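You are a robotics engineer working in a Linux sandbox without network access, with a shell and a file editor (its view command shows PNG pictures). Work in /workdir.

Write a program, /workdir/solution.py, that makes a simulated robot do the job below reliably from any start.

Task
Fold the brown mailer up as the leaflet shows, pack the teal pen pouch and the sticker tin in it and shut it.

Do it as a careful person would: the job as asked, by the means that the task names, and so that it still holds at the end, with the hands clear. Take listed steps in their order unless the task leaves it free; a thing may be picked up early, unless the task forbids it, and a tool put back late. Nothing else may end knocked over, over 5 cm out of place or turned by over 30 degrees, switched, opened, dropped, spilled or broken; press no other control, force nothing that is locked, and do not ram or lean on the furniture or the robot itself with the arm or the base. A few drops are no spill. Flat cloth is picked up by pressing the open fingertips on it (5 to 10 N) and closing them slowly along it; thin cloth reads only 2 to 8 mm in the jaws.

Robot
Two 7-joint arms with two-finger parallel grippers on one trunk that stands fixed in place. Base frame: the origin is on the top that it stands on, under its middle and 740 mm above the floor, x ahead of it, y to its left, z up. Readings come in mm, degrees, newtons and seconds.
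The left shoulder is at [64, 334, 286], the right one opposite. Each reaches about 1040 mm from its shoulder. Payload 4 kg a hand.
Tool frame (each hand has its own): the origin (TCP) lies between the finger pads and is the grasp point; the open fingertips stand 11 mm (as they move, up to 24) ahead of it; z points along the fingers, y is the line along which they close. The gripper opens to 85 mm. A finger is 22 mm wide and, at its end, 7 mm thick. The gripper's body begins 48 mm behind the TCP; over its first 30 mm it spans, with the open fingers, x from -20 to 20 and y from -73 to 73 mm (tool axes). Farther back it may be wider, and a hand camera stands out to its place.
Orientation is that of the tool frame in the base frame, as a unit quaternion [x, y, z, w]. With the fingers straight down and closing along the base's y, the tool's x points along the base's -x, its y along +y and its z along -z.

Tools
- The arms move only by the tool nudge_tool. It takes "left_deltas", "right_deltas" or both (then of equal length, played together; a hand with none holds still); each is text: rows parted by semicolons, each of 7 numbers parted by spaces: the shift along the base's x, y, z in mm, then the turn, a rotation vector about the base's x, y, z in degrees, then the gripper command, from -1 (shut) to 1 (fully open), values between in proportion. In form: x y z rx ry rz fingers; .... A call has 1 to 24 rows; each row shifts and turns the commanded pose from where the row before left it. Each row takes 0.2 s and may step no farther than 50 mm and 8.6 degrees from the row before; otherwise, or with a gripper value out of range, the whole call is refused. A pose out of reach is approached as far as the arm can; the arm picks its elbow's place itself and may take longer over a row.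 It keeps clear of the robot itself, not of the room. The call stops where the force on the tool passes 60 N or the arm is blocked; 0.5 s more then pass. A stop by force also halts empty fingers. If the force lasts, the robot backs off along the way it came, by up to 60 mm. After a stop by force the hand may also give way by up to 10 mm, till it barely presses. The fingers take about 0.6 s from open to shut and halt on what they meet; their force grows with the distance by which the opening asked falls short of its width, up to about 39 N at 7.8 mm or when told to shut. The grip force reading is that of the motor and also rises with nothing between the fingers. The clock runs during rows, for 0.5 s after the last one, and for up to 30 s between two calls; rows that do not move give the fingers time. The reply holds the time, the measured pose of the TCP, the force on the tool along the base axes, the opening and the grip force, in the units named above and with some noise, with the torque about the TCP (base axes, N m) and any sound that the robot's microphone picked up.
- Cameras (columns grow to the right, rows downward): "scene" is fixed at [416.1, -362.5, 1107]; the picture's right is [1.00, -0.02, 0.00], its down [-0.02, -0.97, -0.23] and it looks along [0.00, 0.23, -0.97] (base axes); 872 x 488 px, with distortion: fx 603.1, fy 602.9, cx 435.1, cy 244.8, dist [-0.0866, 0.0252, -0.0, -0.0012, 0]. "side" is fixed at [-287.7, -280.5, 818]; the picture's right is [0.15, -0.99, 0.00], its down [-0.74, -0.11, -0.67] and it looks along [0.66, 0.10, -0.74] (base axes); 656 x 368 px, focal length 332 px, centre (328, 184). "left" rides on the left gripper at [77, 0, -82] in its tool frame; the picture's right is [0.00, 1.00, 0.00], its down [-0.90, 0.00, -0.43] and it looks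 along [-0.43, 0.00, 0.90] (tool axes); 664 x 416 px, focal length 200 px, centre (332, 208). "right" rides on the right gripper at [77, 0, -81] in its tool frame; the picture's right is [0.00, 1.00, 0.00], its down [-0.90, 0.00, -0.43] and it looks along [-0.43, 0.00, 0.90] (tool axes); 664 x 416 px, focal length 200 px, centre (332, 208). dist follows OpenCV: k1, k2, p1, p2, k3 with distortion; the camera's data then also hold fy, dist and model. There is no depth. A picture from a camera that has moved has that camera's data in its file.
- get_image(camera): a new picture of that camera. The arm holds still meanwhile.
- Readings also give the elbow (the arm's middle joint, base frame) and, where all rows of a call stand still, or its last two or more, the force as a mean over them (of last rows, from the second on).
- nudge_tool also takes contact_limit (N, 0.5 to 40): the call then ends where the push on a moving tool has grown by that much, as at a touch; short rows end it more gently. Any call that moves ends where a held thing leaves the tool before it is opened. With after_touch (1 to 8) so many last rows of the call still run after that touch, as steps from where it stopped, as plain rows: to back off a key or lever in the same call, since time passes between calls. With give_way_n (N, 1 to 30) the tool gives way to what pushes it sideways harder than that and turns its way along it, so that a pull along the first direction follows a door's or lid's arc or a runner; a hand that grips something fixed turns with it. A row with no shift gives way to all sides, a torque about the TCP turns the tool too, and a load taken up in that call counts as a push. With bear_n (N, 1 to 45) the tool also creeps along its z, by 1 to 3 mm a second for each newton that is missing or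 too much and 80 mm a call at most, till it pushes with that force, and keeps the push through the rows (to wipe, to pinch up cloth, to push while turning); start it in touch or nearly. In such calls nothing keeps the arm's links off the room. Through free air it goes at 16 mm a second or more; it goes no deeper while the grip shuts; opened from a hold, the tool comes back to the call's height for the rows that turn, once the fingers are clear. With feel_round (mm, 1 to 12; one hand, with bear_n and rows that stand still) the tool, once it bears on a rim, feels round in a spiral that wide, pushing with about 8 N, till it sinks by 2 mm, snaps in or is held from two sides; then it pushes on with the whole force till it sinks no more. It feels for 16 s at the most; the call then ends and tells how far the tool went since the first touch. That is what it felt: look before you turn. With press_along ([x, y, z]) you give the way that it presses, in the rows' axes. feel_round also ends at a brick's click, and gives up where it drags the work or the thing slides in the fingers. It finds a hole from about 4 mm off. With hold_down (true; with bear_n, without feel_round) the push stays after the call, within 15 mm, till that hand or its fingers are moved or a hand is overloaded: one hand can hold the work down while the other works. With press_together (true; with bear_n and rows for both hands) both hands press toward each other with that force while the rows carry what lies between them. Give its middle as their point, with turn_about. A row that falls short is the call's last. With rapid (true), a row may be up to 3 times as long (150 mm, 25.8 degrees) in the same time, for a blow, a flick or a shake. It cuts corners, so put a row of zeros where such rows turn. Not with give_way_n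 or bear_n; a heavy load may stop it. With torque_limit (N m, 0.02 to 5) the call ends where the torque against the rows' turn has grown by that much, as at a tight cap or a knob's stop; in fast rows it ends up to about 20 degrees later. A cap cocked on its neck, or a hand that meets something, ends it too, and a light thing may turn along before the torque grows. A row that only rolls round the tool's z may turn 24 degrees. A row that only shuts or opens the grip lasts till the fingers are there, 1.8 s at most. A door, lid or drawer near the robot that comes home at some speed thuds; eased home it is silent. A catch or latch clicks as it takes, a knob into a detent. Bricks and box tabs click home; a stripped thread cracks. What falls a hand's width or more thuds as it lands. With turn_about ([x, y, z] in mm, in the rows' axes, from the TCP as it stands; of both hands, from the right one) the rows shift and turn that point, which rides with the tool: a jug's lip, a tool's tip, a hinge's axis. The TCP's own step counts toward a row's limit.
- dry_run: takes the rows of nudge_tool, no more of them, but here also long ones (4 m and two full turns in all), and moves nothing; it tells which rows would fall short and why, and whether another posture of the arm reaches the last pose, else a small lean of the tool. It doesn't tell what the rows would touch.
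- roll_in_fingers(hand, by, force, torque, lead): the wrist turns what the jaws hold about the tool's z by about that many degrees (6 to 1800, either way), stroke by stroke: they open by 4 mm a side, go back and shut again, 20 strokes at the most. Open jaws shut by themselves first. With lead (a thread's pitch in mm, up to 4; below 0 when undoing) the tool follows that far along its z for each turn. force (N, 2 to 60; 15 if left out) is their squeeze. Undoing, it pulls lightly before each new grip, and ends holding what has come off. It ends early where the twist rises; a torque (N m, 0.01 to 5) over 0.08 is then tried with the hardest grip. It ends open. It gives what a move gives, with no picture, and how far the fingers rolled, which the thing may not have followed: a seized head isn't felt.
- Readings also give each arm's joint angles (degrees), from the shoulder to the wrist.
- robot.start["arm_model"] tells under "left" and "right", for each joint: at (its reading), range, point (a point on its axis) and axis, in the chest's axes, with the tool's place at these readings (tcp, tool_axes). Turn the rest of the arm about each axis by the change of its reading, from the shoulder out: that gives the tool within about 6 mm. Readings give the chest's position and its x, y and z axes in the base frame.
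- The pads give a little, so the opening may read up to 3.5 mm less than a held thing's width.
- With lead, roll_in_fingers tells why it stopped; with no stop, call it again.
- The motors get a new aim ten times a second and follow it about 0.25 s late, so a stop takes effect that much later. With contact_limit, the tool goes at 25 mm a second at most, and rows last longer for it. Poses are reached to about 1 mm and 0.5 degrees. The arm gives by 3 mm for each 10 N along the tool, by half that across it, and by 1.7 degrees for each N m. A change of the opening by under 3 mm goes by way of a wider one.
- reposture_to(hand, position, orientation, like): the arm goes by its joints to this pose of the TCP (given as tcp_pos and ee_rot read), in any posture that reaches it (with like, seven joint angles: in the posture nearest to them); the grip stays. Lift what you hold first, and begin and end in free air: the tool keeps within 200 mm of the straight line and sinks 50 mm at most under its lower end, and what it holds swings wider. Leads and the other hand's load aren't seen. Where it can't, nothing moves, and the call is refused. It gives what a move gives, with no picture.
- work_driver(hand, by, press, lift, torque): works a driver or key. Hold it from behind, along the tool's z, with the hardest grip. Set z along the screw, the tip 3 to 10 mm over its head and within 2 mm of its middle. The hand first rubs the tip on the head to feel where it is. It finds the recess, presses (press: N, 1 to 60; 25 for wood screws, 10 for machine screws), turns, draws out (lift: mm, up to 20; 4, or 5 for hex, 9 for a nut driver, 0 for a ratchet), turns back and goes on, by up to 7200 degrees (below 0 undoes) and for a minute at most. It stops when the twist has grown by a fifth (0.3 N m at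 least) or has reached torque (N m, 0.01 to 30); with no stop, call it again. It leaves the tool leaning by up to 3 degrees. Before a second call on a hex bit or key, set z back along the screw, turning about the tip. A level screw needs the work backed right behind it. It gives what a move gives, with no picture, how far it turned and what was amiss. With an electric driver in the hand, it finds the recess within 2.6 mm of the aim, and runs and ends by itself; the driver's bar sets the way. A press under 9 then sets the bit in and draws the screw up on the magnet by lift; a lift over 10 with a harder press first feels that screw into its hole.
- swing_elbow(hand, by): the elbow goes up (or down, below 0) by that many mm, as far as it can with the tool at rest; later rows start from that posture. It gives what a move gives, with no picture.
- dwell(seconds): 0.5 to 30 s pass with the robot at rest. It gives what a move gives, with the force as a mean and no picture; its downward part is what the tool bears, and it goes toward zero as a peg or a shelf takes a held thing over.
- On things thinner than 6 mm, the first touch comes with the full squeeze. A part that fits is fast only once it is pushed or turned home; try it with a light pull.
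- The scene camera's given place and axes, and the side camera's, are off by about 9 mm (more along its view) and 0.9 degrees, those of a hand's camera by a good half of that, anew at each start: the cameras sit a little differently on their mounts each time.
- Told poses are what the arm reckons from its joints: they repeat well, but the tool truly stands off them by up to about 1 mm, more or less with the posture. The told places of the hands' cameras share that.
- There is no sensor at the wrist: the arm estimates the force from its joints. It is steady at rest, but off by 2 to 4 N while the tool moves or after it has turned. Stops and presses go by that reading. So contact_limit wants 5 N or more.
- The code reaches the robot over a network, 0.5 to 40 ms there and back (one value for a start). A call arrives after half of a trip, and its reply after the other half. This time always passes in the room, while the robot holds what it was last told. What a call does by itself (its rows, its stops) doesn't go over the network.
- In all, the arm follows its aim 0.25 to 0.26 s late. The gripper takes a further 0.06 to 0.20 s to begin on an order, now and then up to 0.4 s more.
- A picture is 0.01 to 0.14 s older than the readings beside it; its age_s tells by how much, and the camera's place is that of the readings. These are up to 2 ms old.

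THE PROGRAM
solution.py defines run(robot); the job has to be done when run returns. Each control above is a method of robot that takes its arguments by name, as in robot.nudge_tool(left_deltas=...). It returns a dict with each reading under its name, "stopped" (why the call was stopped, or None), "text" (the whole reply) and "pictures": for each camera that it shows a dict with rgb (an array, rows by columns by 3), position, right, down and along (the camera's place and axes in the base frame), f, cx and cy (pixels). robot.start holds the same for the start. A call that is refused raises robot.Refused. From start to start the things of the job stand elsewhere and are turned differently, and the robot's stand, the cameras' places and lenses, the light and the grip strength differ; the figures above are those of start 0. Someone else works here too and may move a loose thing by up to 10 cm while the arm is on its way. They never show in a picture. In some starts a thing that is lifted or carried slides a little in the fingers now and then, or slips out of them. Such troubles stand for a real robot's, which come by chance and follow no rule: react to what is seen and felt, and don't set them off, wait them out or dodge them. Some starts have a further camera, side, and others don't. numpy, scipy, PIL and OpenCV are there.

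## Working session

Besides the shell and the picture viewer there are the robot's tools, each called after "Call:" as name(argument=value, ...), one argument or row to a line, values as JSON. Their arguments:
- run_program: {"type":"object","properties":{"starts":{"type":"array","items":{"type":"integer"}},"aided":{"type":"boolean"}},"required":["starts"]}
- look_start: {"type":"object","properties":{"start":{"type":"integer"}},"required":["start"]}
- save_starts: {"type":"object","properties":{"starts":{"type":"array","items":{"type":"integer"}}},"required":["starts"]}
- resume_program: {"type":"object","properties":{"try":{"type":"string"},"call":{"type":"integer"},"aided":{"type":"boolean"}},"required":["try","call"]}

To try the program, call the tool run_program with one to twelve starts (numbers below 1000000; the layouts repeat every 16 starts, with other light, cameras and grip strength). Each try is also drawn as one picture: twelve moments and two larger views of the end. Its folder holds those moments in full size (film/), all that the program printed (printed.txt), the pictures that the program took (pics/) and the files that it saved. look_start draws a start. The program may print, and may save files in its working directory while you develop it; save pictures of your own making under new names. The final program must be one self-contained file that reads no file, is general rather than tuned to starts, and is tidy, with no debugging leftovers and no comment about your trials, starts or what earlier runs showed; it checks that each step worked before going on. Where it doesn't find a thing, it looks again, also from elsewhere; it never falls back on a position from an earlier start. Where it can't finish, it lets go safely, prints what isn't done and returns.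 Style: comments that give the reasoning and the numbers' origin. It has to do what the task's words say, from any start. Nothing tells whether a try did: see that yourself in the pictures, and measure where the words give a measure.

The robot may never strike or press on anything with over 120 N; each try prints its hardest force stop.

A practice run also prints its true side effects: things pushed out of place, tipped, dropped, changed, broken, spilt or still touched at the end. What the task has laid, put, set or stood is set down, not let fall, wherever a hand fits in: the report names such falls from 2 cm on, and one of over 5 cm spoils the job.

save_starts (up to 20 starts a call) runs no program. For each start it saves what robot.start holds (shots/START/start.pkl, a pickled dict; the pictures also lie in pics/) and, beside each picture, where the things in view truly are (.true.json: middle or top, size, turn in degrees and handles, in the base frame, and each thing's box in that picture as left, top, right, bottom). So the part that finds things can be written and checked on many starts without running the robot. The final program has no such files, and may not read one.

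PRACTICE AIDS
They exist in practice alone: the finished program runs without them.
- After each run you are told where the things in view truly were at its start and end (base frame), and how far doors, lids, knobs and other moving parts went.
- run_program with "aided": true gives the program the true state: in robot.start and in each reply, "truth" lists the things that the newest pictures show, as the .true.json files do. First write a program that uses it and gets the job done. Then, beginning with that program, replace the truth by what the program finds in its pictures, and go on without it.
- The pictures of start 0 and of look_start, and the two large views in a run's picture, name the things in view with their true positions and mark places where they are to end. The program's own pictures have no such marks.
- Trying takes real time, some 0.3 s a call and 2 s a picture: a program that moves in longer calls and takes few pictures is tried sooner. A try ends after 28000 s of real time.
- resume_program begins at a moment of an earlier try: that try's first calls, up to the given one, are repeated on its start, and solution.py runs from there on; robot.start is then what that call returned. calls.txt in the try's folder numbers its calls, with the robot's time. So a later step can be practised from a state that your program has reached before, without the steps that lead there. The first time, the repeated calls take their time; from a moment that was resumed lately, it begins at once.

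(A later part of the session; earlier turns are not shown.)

```bash
cd /workdir && cat src/40_vision.py src/45_track.py
```

```text
# ---------------------------------------------------------------------------- seeing

CAMERAS = ("scene", "left", "right")


def ball_chain(start, end, radius):
    """Balls (x, y, z, radius) that cover a rod."""
    count = int(norm(end - start) / radius) + 2
    return np.c_[np.linspace(start, end, count), np.full(count, radius)]


# The robot's own fixed parts: the arms' columns, the trunk's foot, bracket, pole and head.
TRUNK = np.vstack([ball_chain(SHOULDER[s] * (1, 1, 0), SHOULDER[s], 50) for s in SIDES]
                  + [ball_chain(vec(0, 0, 30), vec(0, 0, 110), 50),
                     ball_chain(vec(20, 0, 130), vec(-80, 0, 130), 42),
                     ball_chain(vec(-10, 0, 130), vec(-165, 0, 760), 24), [(-140, 0, 870, 70)]])


class View:
    """One picture with its camera, and which of its pixels are not hidden by the robot.

    Card and table top differ little in brightness, but card is redder. `red` is a mix of the
    log colour ratios in which the wood's grain cancels; it is 0 for the table, about 1 for
    flat card, up to 4 for card in shade and more for the floor. `warm` is 1 for the table and
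    near 0 for anything grey."""

    def __init__(self, camera, picture, robot_balls, table_colour=None):
        self.camera = camera
        self.told = np.array(picture["position"], float)
        self.axes = np.array([picture[k] for k in ("right", "down", "along")], float)
        self.focal = vec(picture["f"], picture.get("fy", picture["f"]))
        self.centre = vec(picture["cx"], picture["cy"])
        self.dist = np.array(picture.get("dist", np.zeros(5)), float)
        self.error = np.zeros(6)  # how the camera sits off its told pose: shift, then turn

        logs = np.log(cv2.GaussianBlur(np.float32(picture["rgb"]), (0, 0), 0.7) + 4)
        red_green, green_blue = logs[..., 0] - logs[..., 1], logs[..., 1] - logs[..., 2]
        red = 32 * red_green - 13 * green_blue
        self.light = logs[..., 1]
        self.free = self.not_behind(robot_balls)
        overexposed = logs[..., 0] > np.log(254)
        if table_colour is None:
            table_colour = self.commonest_colour(np.dstack([red, green_blue, self.light]),
                                                 self.free * ~overexposed)
        self.table_colour = table_colour
        self.warm = 1 + (green_blue - table_colour[1]) / 0.24
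        self.red = red - table_colour[0]
        self.red[overexposed & (self.warm > 0.6) & (self.red < 0.35)] = 0.35  # card or table
        self.light = self.light - table_colour[2]

    def commonest_colour(self, colours, usable):
        """The table's colour under this camera's cast. Wood and card are the commonest yellowish
        sight around the robot's feet, and of all that looks like them most is wood."""
        def alike(a, b):
            return (abs(a - b) < (2.5, 0.08, 0.6)).all(-1)

        pixels = self.project(grid(np.arange(-200, 500, 25), np.arange(-500, 501, 25), [0]))
        column, row = pixels[self.sample(usable, pixels) > 0.99].astype(int).T
        near = colours[row, column] if len(row) else colours[usable > 0.99][::300]
        yellowish = np.exp(-((near[:, 1] - 0.29) / 0.13) ** 2)
        rough = near[np.argmax(alike(near, near[:, None]).sum(1) * yellowish)]
        return np.percentile(colours[alike(colours, rough) & (usable > 0)], 40, axis=0)

    def not_behind(self, balls):
        height, width = self.light.shape
        pixels = grid(np.arange(1.5, height, 4), np.arange(1.5, width, 4))[:, ::-1]
        flat = cv2.undistortPoints(((pixels - self.centre) / self.focal)[:, None], np.eye(3),
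                                   self.dist)[:, 0]
        rays = unit(np.c_[flat, np.ones(len(flat))]) @ self.axes
        to_ball, radius = balls[:, :3] - self.told, balls[:, 3] + 3
        tangent = norm(to_ball) ** 2 - radius ** 2
        hit = rays @ to_ball[tangent > 0].T > np.sqrt(tangent[tangent > 0])
        return cv2.resize(np.float32(~hit.any(1)).reshape(-1, len(np.arange(1.5, width, 4))),
                          (width, height))

    @property
    def position(self):
        return self.told + self.error[:3] @ self.axes

    def project(self, points):
        """Pixels of points in the base frame; far outside the picture if behind the camera."""
        seen = (points - self.position) @ (self.axes.T @ rot(self.error[3:], norm(self.error[3:])))
        flat = np.clip(seen[..., :2] / np.maximum(seen[..., 2:], 1e-3), -3, 3)
        if self.dist.any():
            k1, k2, p1, p2, k3 = self.dist
            r2 = np.minimum(norm(flat)[..., None] ** 2, 2.5)
            skew = vec(p2, p1)
            flat = flat * (1 + r2 * (k1 + r2 * (k2 + r2 * k3)) + 2 * (flat @ skew)[..., None])
            flat += r2 * skew
        return flat * self.focal + self.centre

    @staticmethod
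    def sample(image, pixels):
        return ndimage.map_coordinates(image, np.moveaxis(pixels[..., ::-1], -1, 0), order=1)

    def wood(self):
        """Table top or flat card."""
        return (abs(self.warm - 1.1) < 0.65) & (abs(self.red - 0.3) < 1.7)

    def card(self):
        return self.wood() * np.clip(self.red + 0.1, 0, 1)

    def floor(self):
        return (self.warm > 1.9) | (self.red > 3)

    def paper(self):
        return (self.warm < 0.6) * np.clip((self.light + 0.8) / 0.7, 0, 1)

    def teal(self):
        return self.red < -8

    def tin(self):
        """Grey, and better still black: the tin's rim and its label."""
        return (self.warm < 0.6) * ~self.teal() * np.clip(0.4 - self.light, 0.2, 1)

    def lone(self):
        """Things are small patches in the wood; the robot, the leaflet and the walls are large."""
        patches, _ = ndimage.label(~self.wood())
        return np.where(np.bincount(patches.ravel())[patches] < 4000, 1, 0.4)


def evidence_map(views, evidence, xs, ys, z):
    """The mean of evidence(view), over the views that see them, for a level grid of points."""
    points = grid(xs, ys, [z])
    total, seen = 0, 0.3
    for view in views:
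        pixels = view.project(points)
        free = view.sample(view.free, pixels)
        total = total + free * view.sample(np.float32(evidence(view)), pixels)
        seen = seen + free
    return np.float32(total / seen).reshape(len(xs), len(ys))


def locate(views, is_thing, inside, outside, middle, reach, cell, yaws, allowed=None):
    """The place (x, y, yaw) within `reach` of `middle` where the points `inside` look most like
    a thing and the points `outside` least, and how well they do (1 at best, 0 by chance)."""
    points = np.vstack([inside, outside])
    weights = np.r_[np.full(len(inside), 0.5 / len(inside)),
                    np.full(len(outside), -0.5 / len(outside))]
    half = int(norm(points[:, :2]).max() / cell) + 2
    xs, ys = (m + np.arange(-reach - half * cell, reach + half * cell, cell) for m in middle[:2])
    maps = {z: evidence_map(views, lambda view: 2.0 * is_thing(view) - 1, xs, ys, z)
            for z in np.unique(points[:, 2])}
    spots = grid(xs, ys, [0]).reshape(len(xs), len(ys), 3)
    mask = (norm(spots[..., :2] - middle[:2]) < reach) & (allowed(spots) if allowed else True)
    best = -2, None
    for yaw in yaws:
        cells = np.round(placed(points, (0, 0, yaw))[:, :2] / cell).astype(int) + half
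        score = 0
        for z, level in maps.items():
            kernel = np.zeros((2 * half + 1, 2 * half + 1), np.float32)
            np.add.at(kernel, tuple(cells[points[:, 2] == z].T), weights[points[:, 2] == z])
            score = score + cv2.filter2D(level, -1, kernel, borderType=cv2.BORDER_CONSTANT)
        score = np.where(mask, cv2.GaussianBlur(score, (0, 0), 1), -1)
        i, j = np.unravel_index(score.argmax(), score.shape)
        if score[i, j] > best[0]:
            best = score[i, j], vec(xs[i], ys[j], yaw)
    return best[::-1]


def find_blank(views, middle=(350, 0), reach=700, yaws=range(-180, 180, 3)):
    """Roughly where the flat blank lies: card inside its outline, none in a band around it."""
    points = grid(np.arange(-270, 271, 6), np.arange(-150, 296, 6), [HALF_CARD])
    column, row = (points[:, :2].astype(int) + 300).T
    gap = ndimage.distance_transform_edt(LABELS < 0)[row, column]
    return locate(views, View.card, points[gap == 0], points[(gap > 4) & (gap < 30)],
                  middle, reach, 5, yaws)


# The leaflet's stand: half its size, where its face meets the table, and how far back the
# face goes for each mm of height.
LEAFLET_HALF, LEAFLET_FRONT, LEAFLET_SLOPE = vec(210, 97, 133), -90, 0.51


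def find_leaflet(views, on_table):
    """Where the leaflet stands: white along the border of its face and not just beyond."""
    def face(across, heights):
        across, height = grid(across, heights).T
        return np.c_[across, LEAFLET_FRONT + LEAFLET_SLOPE * height, np.maximum(height, 10)]

    across, heights = np.arange(-195, 196, 15), (10, 70, 130, 190, 255)
    inside = np.vstack([face(across, (10, 255)), face((-198, -185, 185, 198), heights)])
    outside = np.vstack([face(across, (-40, 285)), face((-240, -225, 225, 240), heights)])
    return locate(views, View.paper, inside, outside, (200, 0), 900, 8, np.arange(-180, 180, 4),
                  lambda points: on_table(points) > 110)


def find_table(views):
    """The table's four edges as (outward direction, distance from the origin, is it a wall).
    The top is the rectangle that holds the most wood and the least else. An edge counts as a
    wall unless the floor shows right behind it."""
    steps = np.arange(-1300, 1300, 8)
    points = grid(steps, steps)
    wood = evidence_map(views, lambda v: 1.5 * v.wood() - 0.5 - 4 * v.floor(),
                        steps, steps, 0).ravel()
    floor = evidence_map(views, lambda v: v.floor() - 0.4, steps, steps, 0).ravel()
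    wood /= 1 + (norm(points) / 800) ** 4  # far off, doors and shelves pass for wood
    points, wood, floor = points[wood != 0], wood[wood != 0], floor[wood != 0]

    def rectangle(angle):
        outward = np.array([(cos(angle + 90 * k), sin(angle + 90 * k)) for k in range(4)])
        distance, limit, wall = outward @ points.T, np.full(4, 300.0), [True] * 4
        for k in (0, 2, 1, 3) * 2:
            lane = (distance[k - 1] < limit[k - 1]) & (distance[k - 3] < limit[k - 3])
            lane &= distance[k] >= 0
            limit[k] = np.bincount(distance[k, lane].astype(int), wood[lane], 1).cumsum().argmax() + 4
            wall[k] = floor[lane & (abs(distance[k] - limit[k] - 90) < 70)].sum() <= 0
        return wood[(distance.T < limit).all(1)].sum(), list(zip(outward, limit, wall))

    rough = max(range(-45, 45, 5), key=lambda angle: rectangle(angle)[0])
    return max(map(rectangle, range(rough - 3, rough + 4)), key=lambda found: found[0])[1]


class Thing(namedtuple("Thing", "name width length corner height looks symmetry leans")):
    """A flat thing with rounded corners. In its own frame x runs across it and y along it."""

    def outline(self, grow, z):
        """Points around it, `grow` outside its rim."""
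        core = vec(self.width, self.length, 0) / 2 - self.corner * vec(1, 1, 0)
        angles = np.arange(5, 360, 10)
        outward = np.c_[cos(angles), sin(angles), 0 * angles]
        radius = self.corner + grow
        flanks = grid((-core[0] - radius, core[0] + radius), np.arange(-core[1], core[1], 6), [0])
        return np.vstack([np.sign(outward) * core + radius * outward, flanks]) + z * Z

    def balls(self):
        """Balls (x, y, z, radius) that cover it."""
        end = (self.length - self.width) / 2 * Y
        return ball_chain(self.height / 2 * Z - end, self.height / 2 * Z + end, self.width / 2)

    def find(self, views, allowed, middle=(300, 0), reach=900, ground=0):
        """Its place and score (see `locate`), if it lies at the height `ground`."""
        def looks(view):
            return self.looks(view) * (view.lone() if reach > 200 else 1)

        top = ground + self.height - 2
        inside = np.vstack([self.outline(grow, top) for grow in (-2, -5, -8, -11)])
        outside = np.vstack([self.outline(grow, top) for grow in (3, 6, 10, 14)])
        place, _ = locate(views, looks, inside, outside, middle, reach, 4,
                          range(0, self.symmetry, 10), allowed)
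        return locate(views, looks, inside, outside, place, 15, 1, place[2] + np.arange(-7, 8))

    def turned_like(self, place, other):
        """The same place, counted with the yaw that is nearest to the other's."""
        return place - Z * self.symmetry * round((place[2] - other[2]) / self.symmetry)


POUCH = Thing("pen pouch", 52, 135, 18, 22, View.teal, 180, (-12, 0, 12))
TIN = Thing("sticker tin", 50, 50, 25, 17, View.tin, 10, (0, 12, 25))


# ---------------------------------------------------------------------------- measuring the box

EDGE_IS_CREASE = EDGE_NEXT == np.array(
    [NAMES.index(panel.parent) if panel.parent else -2 for panel in PANELS.values()])[EDGE_PANEL]
EDGE_IS_CUT = ~EDGE_IS_CREASE & np.array(
    [beyond < 0 or PANELS[NAMES[beyond]].parent != NAMES[own]
     for own, beyond in zip(EDGE_PANEL, EDGE_NEXT)])


def carried_by(name):
    """The numbers of a panel and of all that hang on it."""
    children = [child for child in NAMES if PANELS[child].parent == name]
    return sum(map(carried_by, children), [NAMES.index(name)])


class Outline:
    """The edges of the box that a view should show: where, and which way is out of the card."""

    def __init__(self, view, place, folds, panels=None):
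        R, t = panel_frames(folds)
        bent = np.array([abs(folds[name]) > 25 for name in NAMES])[EDGE_PANEL]
        wanted = EDGE_IS_CUT | EDGE_IS_CREASE & bent
        index = np.flatnonzero(wanted if panels is None else wanted & np.isin(EDGE_PANEL, panels))
        own, points = EDGE_PANEL[index], box_edges(folds)[index]
        camera = local(view.position, place)
        outward, face = np.einsum("nij,nj->ni", R[own], EDGE_OUT[index]), R[own, :, 2]
        across = unit(np.cross(np.cross(face, outward), points - camera))
        across *= np.sign((across * outward).sum(1))[:, None]
        # Of the two corners of a cut edge, the outer one in the picture bounds the card.
        corner = HALF_CARD * face * np.sign((face * across).sum(1))[:, None]
        points = points + corner

        # Follow each line of sight in each panel's flat frame to see whether the panel is in it.
        start = np.einsum("pji,pj->pi", R, camera - t)[:, None]
        sight = (points + across - camera) @ R
        part = (HALF_CARD - start[..., 2]) / (sight[..., 2] + 1e-9)
        numbers = np.arange(len(NAMES))[:, None]
        hidden = (panel_at(start + part[..., None] * sight) == numbers) & (numbers != own)
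        hidden &= (part > 0) & (part < 1 - 4 / norm(sight))

        pixels = view.project(placed(points, place))
        shown = ~hidden.any(0) & (view.sample(view.free, pixels) > 0.99)
        self.view, self.index, self.corner = view, index[shown], corner[shown]
        self.pixels = pixels[shown]
        self.normal = unit(view.project(placed(points + across, place)) - pixels)[shown]
        along = view.project(placed(points + np.cross(face, outward), place)) - pixels
        self.along = unit(along[shown])
        self.normal = unit(self.normal - self.along * (self.normal * self.along).sum(1)[:, None])
        # Creases are rounded, and edges seen end on fill few pixels: both count for less.
        self.weight = np.where(EDGE_IS_CUT[self.index], 1, 0.5) * np.minimum(norm(along[shown]) * 2, 1)

    def offsets(self, edges, place):
        """How many pixels outward the edges move if the box or the camera is changed."""
        pixels = self.view.project(placed(edges[self.index] + self.corner, place))
        return ((pixels - self.pixels) * self.normal).sum(1)

    def match(self, sigma):
        """For each edge, the offset of the nearest step in the picture that has card on its
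        inner side, and how well (0 to 1) that step agrees within about `sigma` pixels."""
        view = self.view
        steps = np.arange(-np.ceil(2.5 * sigma) - 4, np.ceil(2.5 * sigma) + 5)
        pixels = (self.pixels[:, None, None] + steps[:, None, None] * self.normal[:, None, None]
                  + vec(-3, -1.5, 0, 1.5, 3)[:, None] * self.along[:, None, None])
        red, light, free = (view.sample(c, pixels).mean(2) for c in (view.red, view.light, view.free))
        red_step, light_step = (3.4 * ndimage.gaussian_filter1d(c, 0.8, order=1, mode="nearest")
                                for c in (red, light))
        # Colour is noisy in the dark; the wood's grain stays under a step of 0.2 in brightness.
        strength = np.hypot(red_step * np.exp(np.minimum(light, 0)), light_step / 0.3)
        before, peak, after = strength[:, 2:-4], strength[:, 3:-3], strength[:, 4:-2]
        tallest = ndimage.maximum_filter1d(strength, 5)[:, 3:-3]
        where = steps[3:-3] + np.clip((after - before) / (4 * peak - 2 * (before + after) + 1e-6), -1, 1)
        vote = (peak >= tallest) * np.clip(2.5 * peak - 0.75, 0, 1) * (free[:, :-6] * free[:, 6:] > 0.9)
        vote *= np.clip(2 * np.maximum(red[:, 1:-5], red[:, 2:-4]), 0, 1)
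        vote *= np.exp(-0.5 * (where / sigma) ** 2)
        best = np.arange(len(vote)), vote.argmax(1)
        return where[best], vote[best]


def agreement(views, place, folds, panels=None, sigma=1.5):
    """How many of the expected edges the pictures bear out, and how many are expected."""
    outlines = [Outline(view, place, folds, panels) for view in views]
    return (sum(outline.match(sigma)[1] @ outline.weight for outline in outlines),
            sum(outline.weight.sum() for outline in outlines))


class Mounts:
    """How each camera sits off its told pose (see View.error), and how surely that is known.
    The first spreads are those of the robot's description; the flat blank is the test chart."""

    def __init__(self):
        self.errors = np.zeros(6 * len(CAMERAS))
        self.certainty = np.diag(np.kron((2, 1, 1), (3, 3, 6, 0.3, 0.3, 0.3)) ** -2.0)

    def aim_scene(self, views, place):
        """From a metre away, the scene camera's error shifts the blank too far for `fit_box` to
        find its edges. So the camera is first turned until it shows the blank at `place`."""
        own = [view for view in views if view.camera == "scene"]
        shown, score = find_blank(own, place, 80, place[2:])
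        if score > 0.25:
            sights = [unit(vec(x, y, 0) - own[0].told) for x, y, _ in (shown, place)]
            self.errors[3:6] = np.degrees(own[0].axes @ np.cross(*sights))

    def apply(self, views):
        for view in views:
            view.error = self.errors.reshape(-1, 6)[CAMERAS.index(view.camera)]


def fit_box(views, place, folds, free=(), mounts=None, sigmas=(4, 3, 2, 1.4, 1, 1)):
    """Least squares on the edges for the box's place and the creases `free`; `mounts`, if
    given, are improved along with them. The edges are sought ever more narrowly."""
    first = 3 + len(free)
    prior = state = np.r_[place, [folds[name] for name in free], mounts.errors if mounts else []]
    certainty = np.diag(np.r_[20, 20, np.full(len(state) - 2, 6.0)] ** -2)
    if mounts:
        certainty[first:, first:] = mounts.certainty

    def unpack(values):
        if mounts:
            mounts.errors = values[first:]
            mounts.apply(views)
        return values[:3], {**folds, **dict(zip(free, values[3:first]))}

    for sigma in sigmas:
        outlines = [Outline(view, *unpack(state)) for view in views]
        miss, vote = map(np.concatenate, zip(*(outline.match(sigma) for outline in outlines)))
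        weight = vote * np.concatenate([outline.weight for outline in outlines])
        slopes = []
        for nudge in 0.1 * np.eye(len(state)):
            nudged_place, nudged_folds = unpack(state + nudge)
            edges = box_edges(nudged_folds)
            slopes.append(np.concatenate([o.offsets(edges, nudged_place) for o in outlines]))
        slopes = np.array(slopes) / 0.1
        total = slopes * weight @ slopes.T + certainty
        state = state + np.linalg.solve(total, slopes * weight @ miss + certainty @ (prior - state))
    if mounts:
        mounts.certainty = np.linalg.inv(np.linalg.inv(total)[first:, first:])
    return unpack(state)


def scan_crease(views, place, folds, name, angles):
    """The one of `angles` at which the pictures best bear out a panel's edges."""
    def support(angle):
        found, expected = agreement(views, place, {**folds, name: angle}, carried_by(name), 2.5)
        return found - 0.35 * expected - 0.02 * abs(angle - folds[name])

    return float(max(angles, key=support))


def likely_places(views, place, folds, reach, turn, count):
    """A few places within `reach` and `turn` of `place` where the box's edges fall on steps of
    the right direction in the pictures."""
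    shifts = np.arange(-reach, reach + 1, 4)
    axes = place[0] + shifts, place[1] + shifts, place[2] + np.arange(-turn, turn + 1, 2)
    places = grid(*axes)
    score = np.zeros(len(places))
    for view in views:
        outline = Outline(view, place, folds)
        slopes = [np.array(np.gradient(cv2.GaussianBlur(c, (0, 0), 1.2))) * 4.2 * scale for c, scale
                  in ((view.red, np.exp(np.minimum(view.light, 0))), (view.light, 1 / 0.3))]
        direction = np.round(atan2(*outline.normal.T[::-1]) / 30) % 6
        points = box_edges(folds)[outline.index] + outline.corner
        for k in range(6):
            strength = np.hypot(*(sin(30 * k) * down + cos(30 * k) * right for down, right in slopes))
            steps = np.float32(np.clip(2.5 * strength - 1, 0, 1) * np.clip(4 * view.red, 0, 1))
            steps = cv2.GaussianBlur(steps, (0, 0), 1.5) - 0.7 * cv2.GaussianBlur(steps, (0, 0), 10)
            steps *= view.free
            for point, weight in zip(points[direction == k][::2], outline.weight[direction == k][::2]):
                score += weight * view.sample(steps, view.project(placed([point], places)[:, 0]))
    peaks = ndimage.maximum_filter(score.reshape(list(map(len, axes))), 5).ravel() == score
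    return places[peaks][np.argsort(-score[peaks])[:count]]


def track_box(views, place, guesses, fixed, unsure, reach):
    """The box's place and creases, and the share of its edges that the pictures bear out (0.6 to
    0.8 if right, under 0.4 by chance). The creases are near those of one of the `guesses`, except
    that `unsure` ones may be anywhere. If the box is not at `place` it is sought within `reach`."""
    def fitted(start, folds):
        free = [name for name in NAMES if name in unsure or abs(folds[name]) > 4 and name not in fixed]
        state = fit_box(views, start, folds, free, sigmas=(7, 5, 3.5, 2.5, 1.7, 1.2, 1))
        found, expected = agreement(views, *state)
        return *state, found / (expected + 20)

    states = [fitted(place, folds) for folds in guesses]
    if max(share for _, _, share in states) < 0.53:
        states += [fitted(start, folds) for folds in guesses
                   for start in likely_places(views, place, folds, reach, 32, 4)]
    place, folds, share = max(states, key=lambda state: state[2])
    for name in unsure:
        folds[name] = scan_crease(views, place, folds, name, np.arange(-18, 121, 3))
    return fitted(place, folds) if unsure else (place, folds, share)
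```

```bash
cd /workdir && cat src/50_plan.py
```

```text
# ---------------------------------------------------------------------------- planning

def squeeze(margin, wanted):
    """The cost of a small margin: nothing at `wanted` or more, 1 when none is left."""
    return np.maximum(1 - margin / wanted, 0) ** 3


def least_gap(centres, radii, balls):
    """The least distance from the balls (..., n) to the balls (x, y, z, radius)."""
    gaps = norm(centres[..., None, :] - balls[:, :3]) - balls[:, 3]
    return (gaps.min(-1) - radii).min(-1)


def thinned(points):
    """The outermost point in each cell of a coarse grid."""
    points = points[np.argsort(-norm(points[:, :2]))]
    cells = np.c_[points[:, :2] // 25, np.digitize(points[:, 2], (4, 40))]
    return points[np.unique(cells, axis=0, return_index=True)[1]]


def arm_line(side, centres):
    """Points along the links of an arm whose hand has these ball centres."""
    wrist = centres[..., -1, :]
    elbow = upright_elbow(side, wrist)
    return np.concatenate([centres[..., -5:-1, :], np.linspace(wrist, elbow, 5, axis=-2),
                           np.linspace(elbow, SHOULDER[side], 6, axis=-2)], -2)


def crossing(poses, places):
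    """The cost of the two arms coming near each other, with their hands at {side: pose}."""
    left, right = (arm_line(side, placed(hand_shape(poses[side])[0], places)) for side in SIDES)
    distance = norm(left[:, :, None] - right[:, None])
    distance[:, :5, :5] = np.inf  # the hands' own gap doesn't depend on the place
    return squeeze(distance.min((1, 2)) - 105, 30)


def arm_balls(side, pose):
    """Balls that cover an arm with its hand at `pose` and its elbow up."""
    centres, radii = hand_shape(pose)
    links = arm_line(side, centres)[4:]
    return np.vstack([np.c_[centres, radii], np.c_[links, np.full(len(links), 55)]])


class Room:
    """What stays put: the table, the walls, the leaflet and the robot's trunk."""

    def __init__(self, views):
        self.edges = find_table(views)
        self.leaflet, _ = find_leaflet(views, self.on_table)

    def on_table(self, points):
        """How far inside the table's edges points are."""
        return np.min([limit - points[..., :2] @ outward for outward, limit, _ in self.edges], 0)

    def wall_gap(self, points):
        return np.min([limit + (0 if wall else 1000) - points[..., :2] @ outward
                       for outward, limit, wall in self.edges], 0)

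    def gap(self, points):
        """How far points are from anything that stays put, the table top apart."""
        near = local(points, self.leaflet)
        stand = norm(np.maximum(abs(near - LEAFLET_HALF * Z) - LEAFLET_HALF, 0))
        face = (LEAFLET_FRONT + LEAFLET_SLOPE * near[..., 2] - near[..., 1]) * 0.89
        z = points[..., 2]
        trunk = norm(points[..., :2]) - np.where(z < 200, 47, 25)
        columns = [norm(points[..., :2] - SHOULDER[side][:2]) - 47 for side in SIDES]
        robot = np.min([trunk, *columns], 0) + 1000 * (z < 4)  # flat card slides under its feet
        return np.min([self.wall_gap(points), np.maximum(stand, face) - 5, robot], 0)

    def strain(self, side, centres, radii):
        """How near an arm is to its limits or to the room (see `squeeze`), for hands given by
        their balls (..., n). The joints' limits are those of the arm model: the elbow keeps
        the wrist 243 from the shoulder, the wrist bends by 117 and rolls by 175. A straight
        wrist is avoided too, since the elbow swings out wide there."""
        wrist = centres[..., -1, :]
        fingers = unit(centres[..., -2, :] - wrist)
        camera = unit(centres[..., 8, :] - centres[..., 9, :])
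        elbow = upright_elbow(side, wrist)
        forearm = unit(wrist - elbow)
        along = (forearm * fingers).sum(-1)
        bend = atan2(norm(np.cross(forearm, fingers)), along)
        outward = forearm - along[..., None] * fingers
        roll = atan2(norm(np.cross(outward, camera)), (outward * camera).sum(-1))
        reach = norm(wrist - SHOULDER[side])
        links = np.linspace(SHOULDER[side][:2], wrist[..., :2], 10)  # as seen from above
        return (squeeze(reach - 245, 60) + squeeze(730 - reach, 50) + squeeze(117 - bend, 10)
                + squeeze(bend, 20) + squeeze(170 - roll, 30) + squeeze(norm(links).min(0) - 80, 30)
                + squeeze(norm(links - SHOULDER[-side][:2]).min(0) - 130, 120)
                + squeeze((self.gap(centres) - radii).min(-1), 30)
                + squeeze(self.wall_gap(elbow) - 60, 40))

    def strain_at(self, side, pose, places):
        """`strain` for a pose in the frame of a thing, for each of the thing's places."""
        centres, radii = hand_shape(pose)
        return self.strain(side, placed(centres, places), radii)

    def misfit(self, card, places):
        """The cost of places for the box: `card` must be clear of the room, and the middle
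        line of the floor, on which the hands press, well on the table."""
        middle = placed([(-90, 0, 0), (90, 0, 0)], places)
        return (squeeze(self.gap(placed(card, places)).min(-1), 20)
                + squeeze(self.on_table(middle).min(-1) - 20, 40))

    def slide_path(self, card, start, goal):
        """Places, about 8 mm apart, along which the box can slide from start to goal: straight,
        or by way of the best of many places in between."""
        scale = vec(1, 1, 3)  # a degree moves the blank's rim by about 3 mm
        goal = np.r_[goal[:2], start[2] + wrap(goal[2] - start[2])]
        offsets = np.arange(-160, 161, 40)
        vias = (start + goal) / 2 + grid(offsets, offsets, np.arange(-60, 61, 15))
        parts = np.linspace(0, 1, 11)[1:, None, None]
        ways = np.concatenate([start + parts * (vias - start), vias + parts * (goal - vias)])
        cost = (squeeze(self.gap(placed(card, ways)).min(-1), 15)
                + squeeze(self.on_table(placed([card.mean(0)], ways))[..., 0] - 20, 30)).sum(0)
        via = vias[np.argmin(cost + (norm((vias - start) * scale) + norm((goal - vias) * scale)) / 200)]
        return np.array([start] + [a + part * (b - a) for a, b in ((start, via), (via, goal))
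                                   for part in span(0, 1, 8 / (norm((b - a) * scale) + 1))])

    def route(self, side, start, goal, others, load=None):
        """Cost and poses of a way through free air from start to goal, clear of the balls `others`.
        Ways over several heights and with several detours are compared. A `load` (balls in
        the tool frame) is also kept low and over the table, in case it slips."""
        def swing(z):
            return rot(np.cross(-Z, z), atan2(norm(z[:2]), -z[2]))

        def yaw(pose):
            """Counted so that the camera never turns past its own shoulder, the last joint's stop."""
            heading = atan2(*(pose.drawn(HAND).p - SHOULDER[side])[1::-1])
            return heading + wrap(atan2(*(pose.R[:, 0] @ swing(pose.R[:, 2]))[1::-1]) - heading)

        first, last = yaw(start), yaw(goal)
        turning = abs(last - first) + 60 * norm(goal.R[:, 2] - start.R[:, 2])
        parts = span(0, 1, 1 / max(6, turning / 7.5, norm(goal.p - start.p) / 36))
        turns = [swing((1 - k) * start.R[:, 2] + k * goal.R[:, 2]) @ rot(Z, first + k * (last - first))
                 @ tool_axes(-Z, X) for k in parts]
        opening = start.w if load is not None else min(start.w, goal.w)

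        def line(pose, a, b):
            return [pose._replace(p=a + k * (b - a)) for k in span(0, 1, 36 / (norm(b - a) + 1))]

        def way(height, detour):
            a, b = (pose.raised(max(0, height - pose.p[2])).p for pose in (start, goal))
            across = [Pose(a + k * (b - a) + aside, R, opening)
                      for k, aside, R in zip(parts, detour, turns)]
            aside = detour[-1]
            return (line(start, start.p, a) + line(start, a, a + aside) + across
                    + line(goal, b + aside, b) + line(goal, b, goal.p))

        def length(poses):
            return norm(np.diff([pose.p for pose in [start] + poses], axis=0)).sum() / 400

        # Detours are bulges and side steps to six sides, and the swing around the arm's column.
        detours = [np.outer(shape, far * vec(cos(a), sin(a), 0)) for shape in (sin(180 * parts), parts ** 0)
                   for far, a in [(0, 0), *grid((70, 170), range(0, 360, 60))]]
        a, b = (complex(*(pose.p - SHOULDER[side])[:2]) for pose in (start, goal))
        for wider in (1, 1.3):
            arc = a ** (1 - parts) * b ** parts * wider ** sin(180 * parts) - (a + parts * (b - a))
            detours.append(np.c_[arc.real, arc.imag, 0 * parts])
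        best = np.inf, None
        for poses in sorted((way(height, detour) for height in (0, 90, 130, 180, 240, 300, 360)
                             for detour in detours), key=length):
            if length(poses) >= best[0]:
                break
            centres, radii = map(np.array, zip(*map(hand_shape, poses)))
            cost = self.strain(side, centres, radii) + 3 * squeeze(least_gap(centres, radii, others), 15)
            cost += squeeze(least_gap(arm_line(side, centres)[:, 5:], 45, others), 15)
            if load is not None:
                carried = np.array([pose.p + load[:, :3] @ pose.R.T for pose in poses])
                cost += squeeze(least_gap(carried, load[:, 3], others) + 10, 15)
                cost += squeeze((self.gap(carried) - load[:, 3]).min(1), 20)
                cost += np.minimum(squeeze(self.on_table(carried).min(1) - 20, 40), 1)
            best = min(best, (length(poses) + cost.sum(), poses), key=lambda found: found[0])
        return best


class Rehearsal:
    """Stands in for the Job while a stage is run dry, and notes the room that it takes."""

    def __init__(self, stage, side, folds):
        self.folds, self.locked = dict(folds), set()
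        self.hands, self.poses, self.pairs = {}, [], []
        self.card = thinned(box_edges(folds))
        stage.work(self, side)

    def move(self, paths, **_):
        for side, poses in paths.items():
            self.hands[side] = poses[-1]
            for pose in poses[::-1]:
                if not any(s == side and norm(hand_shape(pose)[0] - hand_shape(known)[0]).max() < 25
                           for s, known in self.poses):
                    self.poses.append((side, pose))

    def reach(self, poses, *_):
        self.move({side: [pose] for side, pose in poses.items()})
        self.wait()

    pinch = reach

    def press(self, side, pose, _):
        self.move({side: [pose]})

    def let_go(self, sides, distance=70):
        self.move({side: [self.hands[side].drawn(distance)] for side in sides})

    def wait(self, *_):
        self.pairs.append(dict(self.hands))

    pack = wait

    def listen(self):
        return 2

    def pinches(self, _):
        return True

    def overhangs(self, _):
        return False

    def measure(self, guesses=({},)):
        self.expect(guesses[0])

    def expect(self, folds):
        before = dict(self.folds)
        for part in (0.1, 0.5, 1):
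            self.folds.update({name: before[name] + part * (folds[name] - before[name]) for name in folds})
            self.card = thinned(np.vstack([self.card, box_edges(self.folds)]))

    def cost(self, room, places):
        """The stage's cost for each place of the box; facing the robot squarely is preferred."""
        if len(places) > 500:  # in parts, to save memory
            return np.concatenate([self.cost(room, part) for part in np.array_split(places, 2)])
        cost = room.misfit(self.card, places) + (wrap(places[:, 2] - 90) / 150) ** 2
        fit = cost < 3
        cost[fit] += np.max([room.strain_at(side, pose, places[fit]) for side, pose in self.poses]
                            + [crossing(pair, places[fit]) for pair in self.pairs], 0)
        return np.where(fit, cost, 1000)

    def footprint(self):
        """Balls for all that comes low enough to touch a thing lying on the table."""
        hands = [np.column_stack(hand_shape(pose)) for _, pose in self.poses]
        balls = np.vstack([np.c_[self.card, np.zeros(len(self.card))], *hands])
        return balls[balls[:, 2] - balls[:, 3] < 40]
```

```bash
cd /workdir && cat src/60_stages.py
```

```text
# ---------------------------------------------------------------------------- the stages
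#
# A crease keeps about half of the angle that it was folded to, and some 12 degrees more if it
# is held there for half a minute.
# `s` is the side of the hand that leads; most stages can be done mirrored.

SET_TIME = 30


def outward(s):
    """The camera on the arm's own side, where it is out of the other hand's way."""
    return 90 * s - 90


def lookout(s):
    """From here a hand camera sees the open box."""
    return tip(s * 140, -10, 130, lean=5)


def side_creases(s):
    return [(name, s) for name in ("outer", "top", "inner", "front ear", "back ear")]


def lift_flap(job, s, panel, finger, length, ramp, angle, curl=0):
    """Lift the flat flap that ends in `panel` to `angle`. finger(out, z, ramp) is a pose counted
    from the flap's crease; a flap with more creases in it shortens by `curl` on the way.

    The side of the shut fingers pushes 6 mm into the flap's edge (10 N) and takes it up by
    friction, leaning back to make a ramp. While card and fingertip both start on the table, that
    hold is precarious. So a first pass only breaks the crease; it leaves the edge some 12 mm up,
    and the second pass gets well under it."""
    low = -5 if job.overhangs(finger(length, 0)) else -1  # beyond the table's edge, card droops

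    def sweep(last, under):
        job.move({s: [finger(length + 7, 12), finger(length + 7, low + 0.5)]})
        job.move({s: [finger(length - 6, low)]}, step=3)
        angles = span(0, last, 4)
        radii = length - 6 - (curl + under) * np.minimum(angles / 30, 1)
        job.move({s: [finger(r * cos(a), low + r * sin(a), min(ramp, 1.7 * a))
                      for a, r in zip(angles, radii)]})

    sweep(min(angle, 42), 0)
    job.move({s: [finger(length + 7, length / 2 + 10)]}, step=10)
    job.measure(guesses=[{}, {panel: 14}])
    sweep(angle, 5)


def fold_front_wall(job, s):
    def finger(out, z, ramp=0):
        return tip(s * 26, -WALL_V - out, z, lean=ramp, point=(-PAD, 0))  # beside the notch

    holder = tip(s * 26, 36, 3, cam=outward(-s), lean=-5)  # in line, so the blank doesn't spin
    job.reach({s: finger(WALL + 7, 90), -s: holder.raised(90)})
    job.press(-s, holder, 12)
    lift_flap(job, s, "front", finger, WALL, ramp=25, angle=60)
    job.move({s: [finger(11, 45, 25)]
              + [finger(50 * cos(a), HALF_CARD + 50 * sin(a), 25) for a in span(78, 153, 8)]}, step=8)
    job.wait(SET_TIME)
    job.move({s: [finger(-7, 55, 25), finger(33, 70, 25)]}, step=15)
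    job.move({s: [finger(WALL + 7, 100)], -s: [holder.raised(100)]})
    job.expect({"front": 88, ("front ear", 1): -7, ("front ear", -1): -7})


def fold_back_ear(job, s):
    """Fold a back ear right over while its wall still lies flat; it springs back upright."""
    def finger(out, z, ramp=0):
        return tip(s * (EAR_U + out), 82, z, cam=outward(s), lean=8, tilt=s * ramp, point=(-PAD, 0))

    holder = tip(-s * 70, 80, 4, cam=outward(-s), lean=10)
    job.reach({s: finger(58, 90), -s: holder.raised(90)})
    job.press(-s, holder, 10)
    lift_flap(job, s, ("back ear", s), finger, EAR_END - EAR_U, ramp=8, angle=60)
    job.move({s: [finger(*spot) for spot in ((0, 40), (-16, 38), (-34, 31), (-51, 22), (-56, 12.5))]},
             step=10)
    job.move({s: [finger(-56, 90)]})
    job.move({s: [finger(30, 100).jaws(85)], -s: [holder.raised(90)]})
    job.expect({("back ear", s): 86})


def fold_front_ears(job, _):
    """Pinch both front ears and turn them in together; their torques cancel."""
    def grip(s, angle):
        return tip(s * (EAR_U + 38 * cos(angle)), 38 * sin(angle) - WALL_V, 35,
                   cam=atan2(-sin(angle), -s * cos(angle)))

    start = {s: job.folds["front ear", s] for s in SIDES}
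    job.reach({s: grip(s, start[s]).jaws(60).raised(75) for s in SIDES})
    job.pinch({s: grip(s, start[s]) for s in SIDES}, 60)
    job.move({s: [grip(s, a) for a in np.linspace(start[s], 150, 22)] for s in SIDES})
    job.wait(SET_TIME)
    job.move({s: [grip(s, a) for a in span(150, 90, 7.5)] for s in SIDES})
    job.let_go(SIDES)
    job.expect({("front ear", s): 89 for s in SIDES})


def raise_back_wall(job, s):
    """Raise the back wall by both ears, in three strokes since a wrist can only lean so far.
    An ear may pivot in a weak grip, so the hands also bear down, with 8 N each: then the box
    cannot slide away. The wall would spring back, so hand s holds it until a side has locked it."""
    def grip(side, angle, lean, height, depth):
        return tip(side * EAR_U, WALL_V + height * cos(angle) - depth * sin(angle),
                   HALF_CARD + height * sin(angle) + depth * cos(angle), lean=lean)

    job.reach({side: grip(side, 0, 0, 17, 22).jaws(45).raised(100) for side in SIDES})
    job.pinch({side: grip(side, 0, 0, 17, 22) for side in SIDES}, 45)
    for angle, spot in ((0, (17, 22)), (30, (17, 24)), (60, (24, 27))):
        for side in (-s, s) if angle else ():
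            job.let_go([side], 5)
            job.pinch({side: grip(side, angle, 0, *spot)}, 27)
            job.move({side: [grip(side, angle, 0, *spot).raised(-3)]})
        job.move({side: [grip(side, angle + lean, lean, *spot).raised(-min(3, (angle + lean) / 10))
                         for lean in span(0, 30, 5)] for side in SIDES})
        job.expect({"back": angle + 30, "floor": 0})
    job.move({s: [grip(s, 90, 30, *spot).raised(-5)]})  # 15 N keep the floor down
    job.let_go([-s])
    job.move({-s: [tip(-s * 115, -15, 115, w=27)]})
    roll_side(job, -s)
    job.let_go([s])


def fold_other_side(job, s):
    holder = tip(-s * EAR_U, -5, 30, lean=8)
    job.reach({s: lookout(s), -s: holder.jaws(40).raised(70)})
    job.pinch({-s: holder}, 40)
    job.move({-s: [holder.raised(-4)]})
    roll_side(job, s)
    job.let_go([-s])


def side_states(s):
    """How a side flap can be: half rolled, lying, sprung out again after rolling, or rolled."""
    return [dict(zip(side_creases(s), angles))
            for angles in ((46, 50, 19), (0, 0, 10), (50, 50, 60), (90, 80, 100))]


def bend_side(job, s):
    """Bend a side flap over the ears with shut fingers; an open fingertip would fold under it."""
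    def finger(out, z, ramp=0):
        lean = np.clip(z / 8, 0, 10)  # upright on the table, clear of the lid higher up
        return tip(s * (SIDE_U + out), 7 - lean, z, cam=outward(s), lean=lean, tilt=s * ramp,
                   point=(-PAD, 0))

    job.reach({s: finger(139, 100)})
    lift_flap(job, s, ("inner", s), finger, SIDE_END - SIDE_U, ramp=15, angle=30, curl=12)
    job.move({s: [finger(*spot) for spot in ((72, 78, 22), (40, 97, 28), (0, 102, 25),
                                             (-28, 90, 18), (-44, 66, 8), (-48, 42, 0))]}, step=10)
    job.move({s: [finger(-48, 135), finger(70, 140).jaws(85)]}, step=25)
    job.measure(guesses=side_states(s))


def lock_side(job, s):
    """Take a bent side flap down inside the box and drive its tabs into the floor's slots."""
    def fork(z, w, tilt=0, out=0):
        """Open fingers, the outer one's tip at height z and `out` from the upright wall."""
        return tip(s * (100 + out), -5, z, lean=8, tilt=s * tilt, w=w, point=(0, -s * w / 2))

    def draw(*steps):
        """One call a step, since the fingers may lag behind the arm by half a second."""
        for z, w in steps:
            job.move({s: [fork(z, w)]})

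    # The outer finger stands the wall up while the inner one sweeps the flap over and down.
    job.move({s: [fork(125, 46, 15, 110), fork(48, 46, 20, 110)]})
    job.move({s: [fork(50, 46, 35, 58), fork(46, 46, 35)]}, step=10)
    job.move({s: [fork(40, 46, 17), fork(37, 46)]}, step=5.5, turn=3)
    job.listen()
    draw((31, 41), (24, 36), (17, 31))
    # The tabs stand 2 mm proud, so the flap has to rise as they pass over the floor. The fingers
    # rise with it; else their friction jams it.
    for _ in range(4):
        draw((11, 27), (12.5, 23), (14, 19), (15, 14))
        job.move({s: [fork(14, 10).jaws(0)]})
        if job.pinches(s):
            break
    drawn_up = job.pinches(s)
    job.move({s: [fork(12, 10).jaws(0), fork(12, 10).jaws(8)]})
    job.move({s: [fork(12, 36, out=13)]})
    job.move({s: [fork(78, 36, out=13)]})
    if drawn_up:
        job.press(s, tip(s * 93, -5, 66, lean=8), 14)  # the tabs snap in at a good 20 N
    job.move({s: [tip(s * 93, -5, 140, lean=8)]})
    if job.listen() >= 2:
        job.expect(dict.fromkeys(side_creases(s), 90))
        job.locked.add(s)
    else:
        job.measure(guesses=side_states(s))


def roll_side(job, s):
    for _ in range(6):
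        (bend_side if job.folds["outer", s] < 25 else lock_side)(job, s)
        if s in job.locked:
            return
    raise Trouble("the side's tabs do not click home")


def pack_pouch(job, _):
    job.reach({side: lookout(side) for side in SIDES})
    job.pack(POUCH, (90, -90))


def pack_tin(job, _):
    """The tin goes on the pouch, which leaves the way free for the wings and the tuck flap."""
    job.reach({side: lookout(side) for side in SIDES})
    job.pack(TIN, (0,))


def on_lid(slope, along, inside):
    """v and z of a point `along` the lid from its hinge and `inside` of its plane, when the lid
    has come down by `slope` from upright."""
    return 60 - along * sin(slope) - inside * cos(slope), 64.4 + along * cos(slope) - inside * sin(slope)


# How the lid can be after shutting it: shut, or sprung up again with its flap outside.
LID_STATES = [{"lid": 93, "tuck": 86}, {"lid": 64, "tuck": 50}]


def lid_slope(folds):
    return folds["back"] + folds["lid"] - 90


def crease_tuck(job, s):
    def grip(slope, angle):
        return tip(s * 35, *on_lid(slope, LID + 24 * cos(angle), 24 * sin(angle)), cam=outward(s),
                   lean=slope + angle)

    holder = tip(-s * EAR_U, -20, 30, lean=15)
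    job.reach({s: grip(-4, 0).jaws(70).drawn(66), -s: holder.jaws(40).raised(65)})
    job.pinch({-s: holder}, 40)
    job.move({-s: [holder.raised(-4)]})
    job.pinch({s: grip(-4, 0)}, 70)
    # The lid is tipped back meanwhile, which saves the wrist 17 degrees of lean.
    job.move({s: [grip(-4 - 0.2 * a, a) for a in span(0, 85, 5)]
              + [grip(13 - 0.4 * a, a) for a in span(85, 45, 5)]})
    job.let_go([s])
    job.let_go([-s])
    job.expect({"tuck": 39})


def fold_wings(job, s):
    """Turn both wings in and lower the lid by them until they are inside the box. Then one
    hand takes over and holds the lid low until it stays half shut and traps the wings."""
    def grip(side, angle, slope):
        out = vec(side * cos(angle), -sin(angle), 0)
        R = rot(X, slope) @ tool_axes(-cos(10) * Z - sin(10) * out, out)
        spot = vec(side * (WING_U + 36 * cos(angle)), *on_lid(slope, 72, 36 * sin(angle)))
        return Pose(spot, R, 0).drawn(tip_length(0))

    def finger(slope, above=HALF_CARD):
        return tip(s * 30, *on_lid(slope, 75, -above), cam=outward(s), lean=8, point=(0, -s * 7))

    job.reach({side: grip(side, 10, -2).jaws(70).drawn(60) for side in SIDES})
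    job.pinch({side: grip(side, 10, -2) for side in SIDES}, 70)
    job.move({side: [grip(side, a, -2) for a in span(10, 98, 5)]
              + [grip(side, min(98, 103 - slope / 4), slope) for slope in span(-2, 48, 5)]
              for side in SIDES})
    job.let_go([s], 38)
    job.move({s: [tip(s * 150, -70, 190, lean=20), tip(s * 120, 10, 190, cam=outward(s), lean=8),
                  tip(s * 30, 5, 190, cam=outward(s), lean=8), finger(48, 12)]})
    job.move({s: [finger(49)]}, step=3)
    job.let_go([-s], 38)
    job.move({-s: [tip(-s * 130, -140, 130, lean=40)]})
    job.move({s: [finger(slope) for slope in span(49, 72, 4)]}, step=3)
    job.wait(SET_TIME)
    job.move({s: [finger(slope) for slope in span(72, 36, 6)] + [finger(36).raised(50)]})
    job.expect({"lid": 59, "back": 86, "tuck": 30, ("wing", 1): 88, ("wing", -1): 88})


def shut_lid(job, s):
    """One finger curls the tuck flap in behind the front wall, then the other one of the same
    hand presses the lid down. The second hand stands behind the box as a stop."""
    def curl(slope, angle, radius=33, lean=25):
        spot = on_lid(slope, LID + radius * cos(angle), radius * sin(angle))
        return tip(s * 10, *spot, cam=outward(s), lean=lean, w=42, point=(0, s * 21))

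    def push(slope, lean, w):
        return tip(s * 10, *on_lid(slope, 78, -HALF_CARD), cam=outward(s), lean=lean, w=w,
                   point=(0, -s * w / 2))

    def stop(v, z):
        return tip(-s * 15, v, z, cam=90, w=80)

    slope = lid_slope(job.folds)
    job.reach({s: curl(slope - 15, 18, 42), -s: stop(85, 170)})
    job.move({-s: [stop(85, 40)]})
    job.move({-s: [stop(73.5, 40)]}, step=4)
    # The flap's edge passes over the front wall only while the lid slopes by less than 60 degrees,
    # and comes down behind it only if it is curled by more than 104. Some 10 are lost to give.
    if slope > 60:  # a finger's pad lifts the lid by the flap's edge, and the wings keep it up
        tuck = job.folds["tuck"]
        way = [(slope, -10, 85), (slope, tuck, 75), (slope, tuck, 52), (48, tuck, 52), (48, tuck, 78),
               (40, -10, 80)]
        job.move({s: [curl(*spot, lean=45).drawn(-18) for spot in way] + [curl(38, 18, 42)]}, step=8)
        slope = 52
    job.move({s: [curl(np.interp(a, (40, 90), (slope, 51)), a, np.interp(a, (40, 90), (42, 33)))
                  for a in span(20, 124, 5)]})
    job.move({s: [curl(51 + k, 124, lean=25 + k) for k in span(0, 15, 3)]})
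    job.move({s: [push(69 + k, 40 - 5 * k, 42 + 3.3 * k) for k in range(8)]})
    job.move({s: [push(83, 5, 65), push(91, 5, 65)]}, step=3)
    job.move({s: [push(91, 5, 65).raised(90)], -s: [stop(90, 40)]})
    job.move({-s: [stop(90, 150)]})
    job.reach({side: lookout(side) for side in SIDES}, LID_STATES)


def stands(least):
    """The check that a stage's creases have kept at least this angle."""
    return lambda job, stage: all(job.folds[name] >= least for name in stage.creases)


# `sides` are the hands that may lead; `creases` are measured afresh after the stage.
Stage = namedtuple("Stage", "name work sides creases done")
STAGES = [
    Stage("fold the front wall", fold_front_wall, SIDES, ("front",), stands(80)),
    *(Stage(f"fold the {ARM[s]} back ear", fold_back_ear, (s,), (("back ear", s),), stands(70))
      for s in SIDES),
    Stage("fold the front ears", fold_front_ears, (1,), (("front ear", 1), ("front ear", -1)), stands(70)),
    Stage("raise the back wall", raise_back_wall, SIDES, (), lambda job, _: job.locked),
    *(Stage(f"fold the {ARM[s]} side", fold_other_side, (s,), (), lambda job, stage: stage.sides[0] in job.locked)
      for s in SIDES),
    Stage("pack the pen pouch", pack_pouch, (1,), (), lambda job, _: POUCH in job.packed),
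    Stage("pack the sticker tin", pack_tin, (1,), (), lambda job, _: TIN in job.packed),
    Stage("crease the tuck flap", crease_tuck, SIDES, ("tuck",), stands(25)),
    Stage("fold the wings in", fold_wings, SIDES, ("lid",), stands(48)),
    Stage("shut the lid", shut_lid, SIDES, ("lid",), lambda job, _: lid_slope(job.folds) > 80),
]
```

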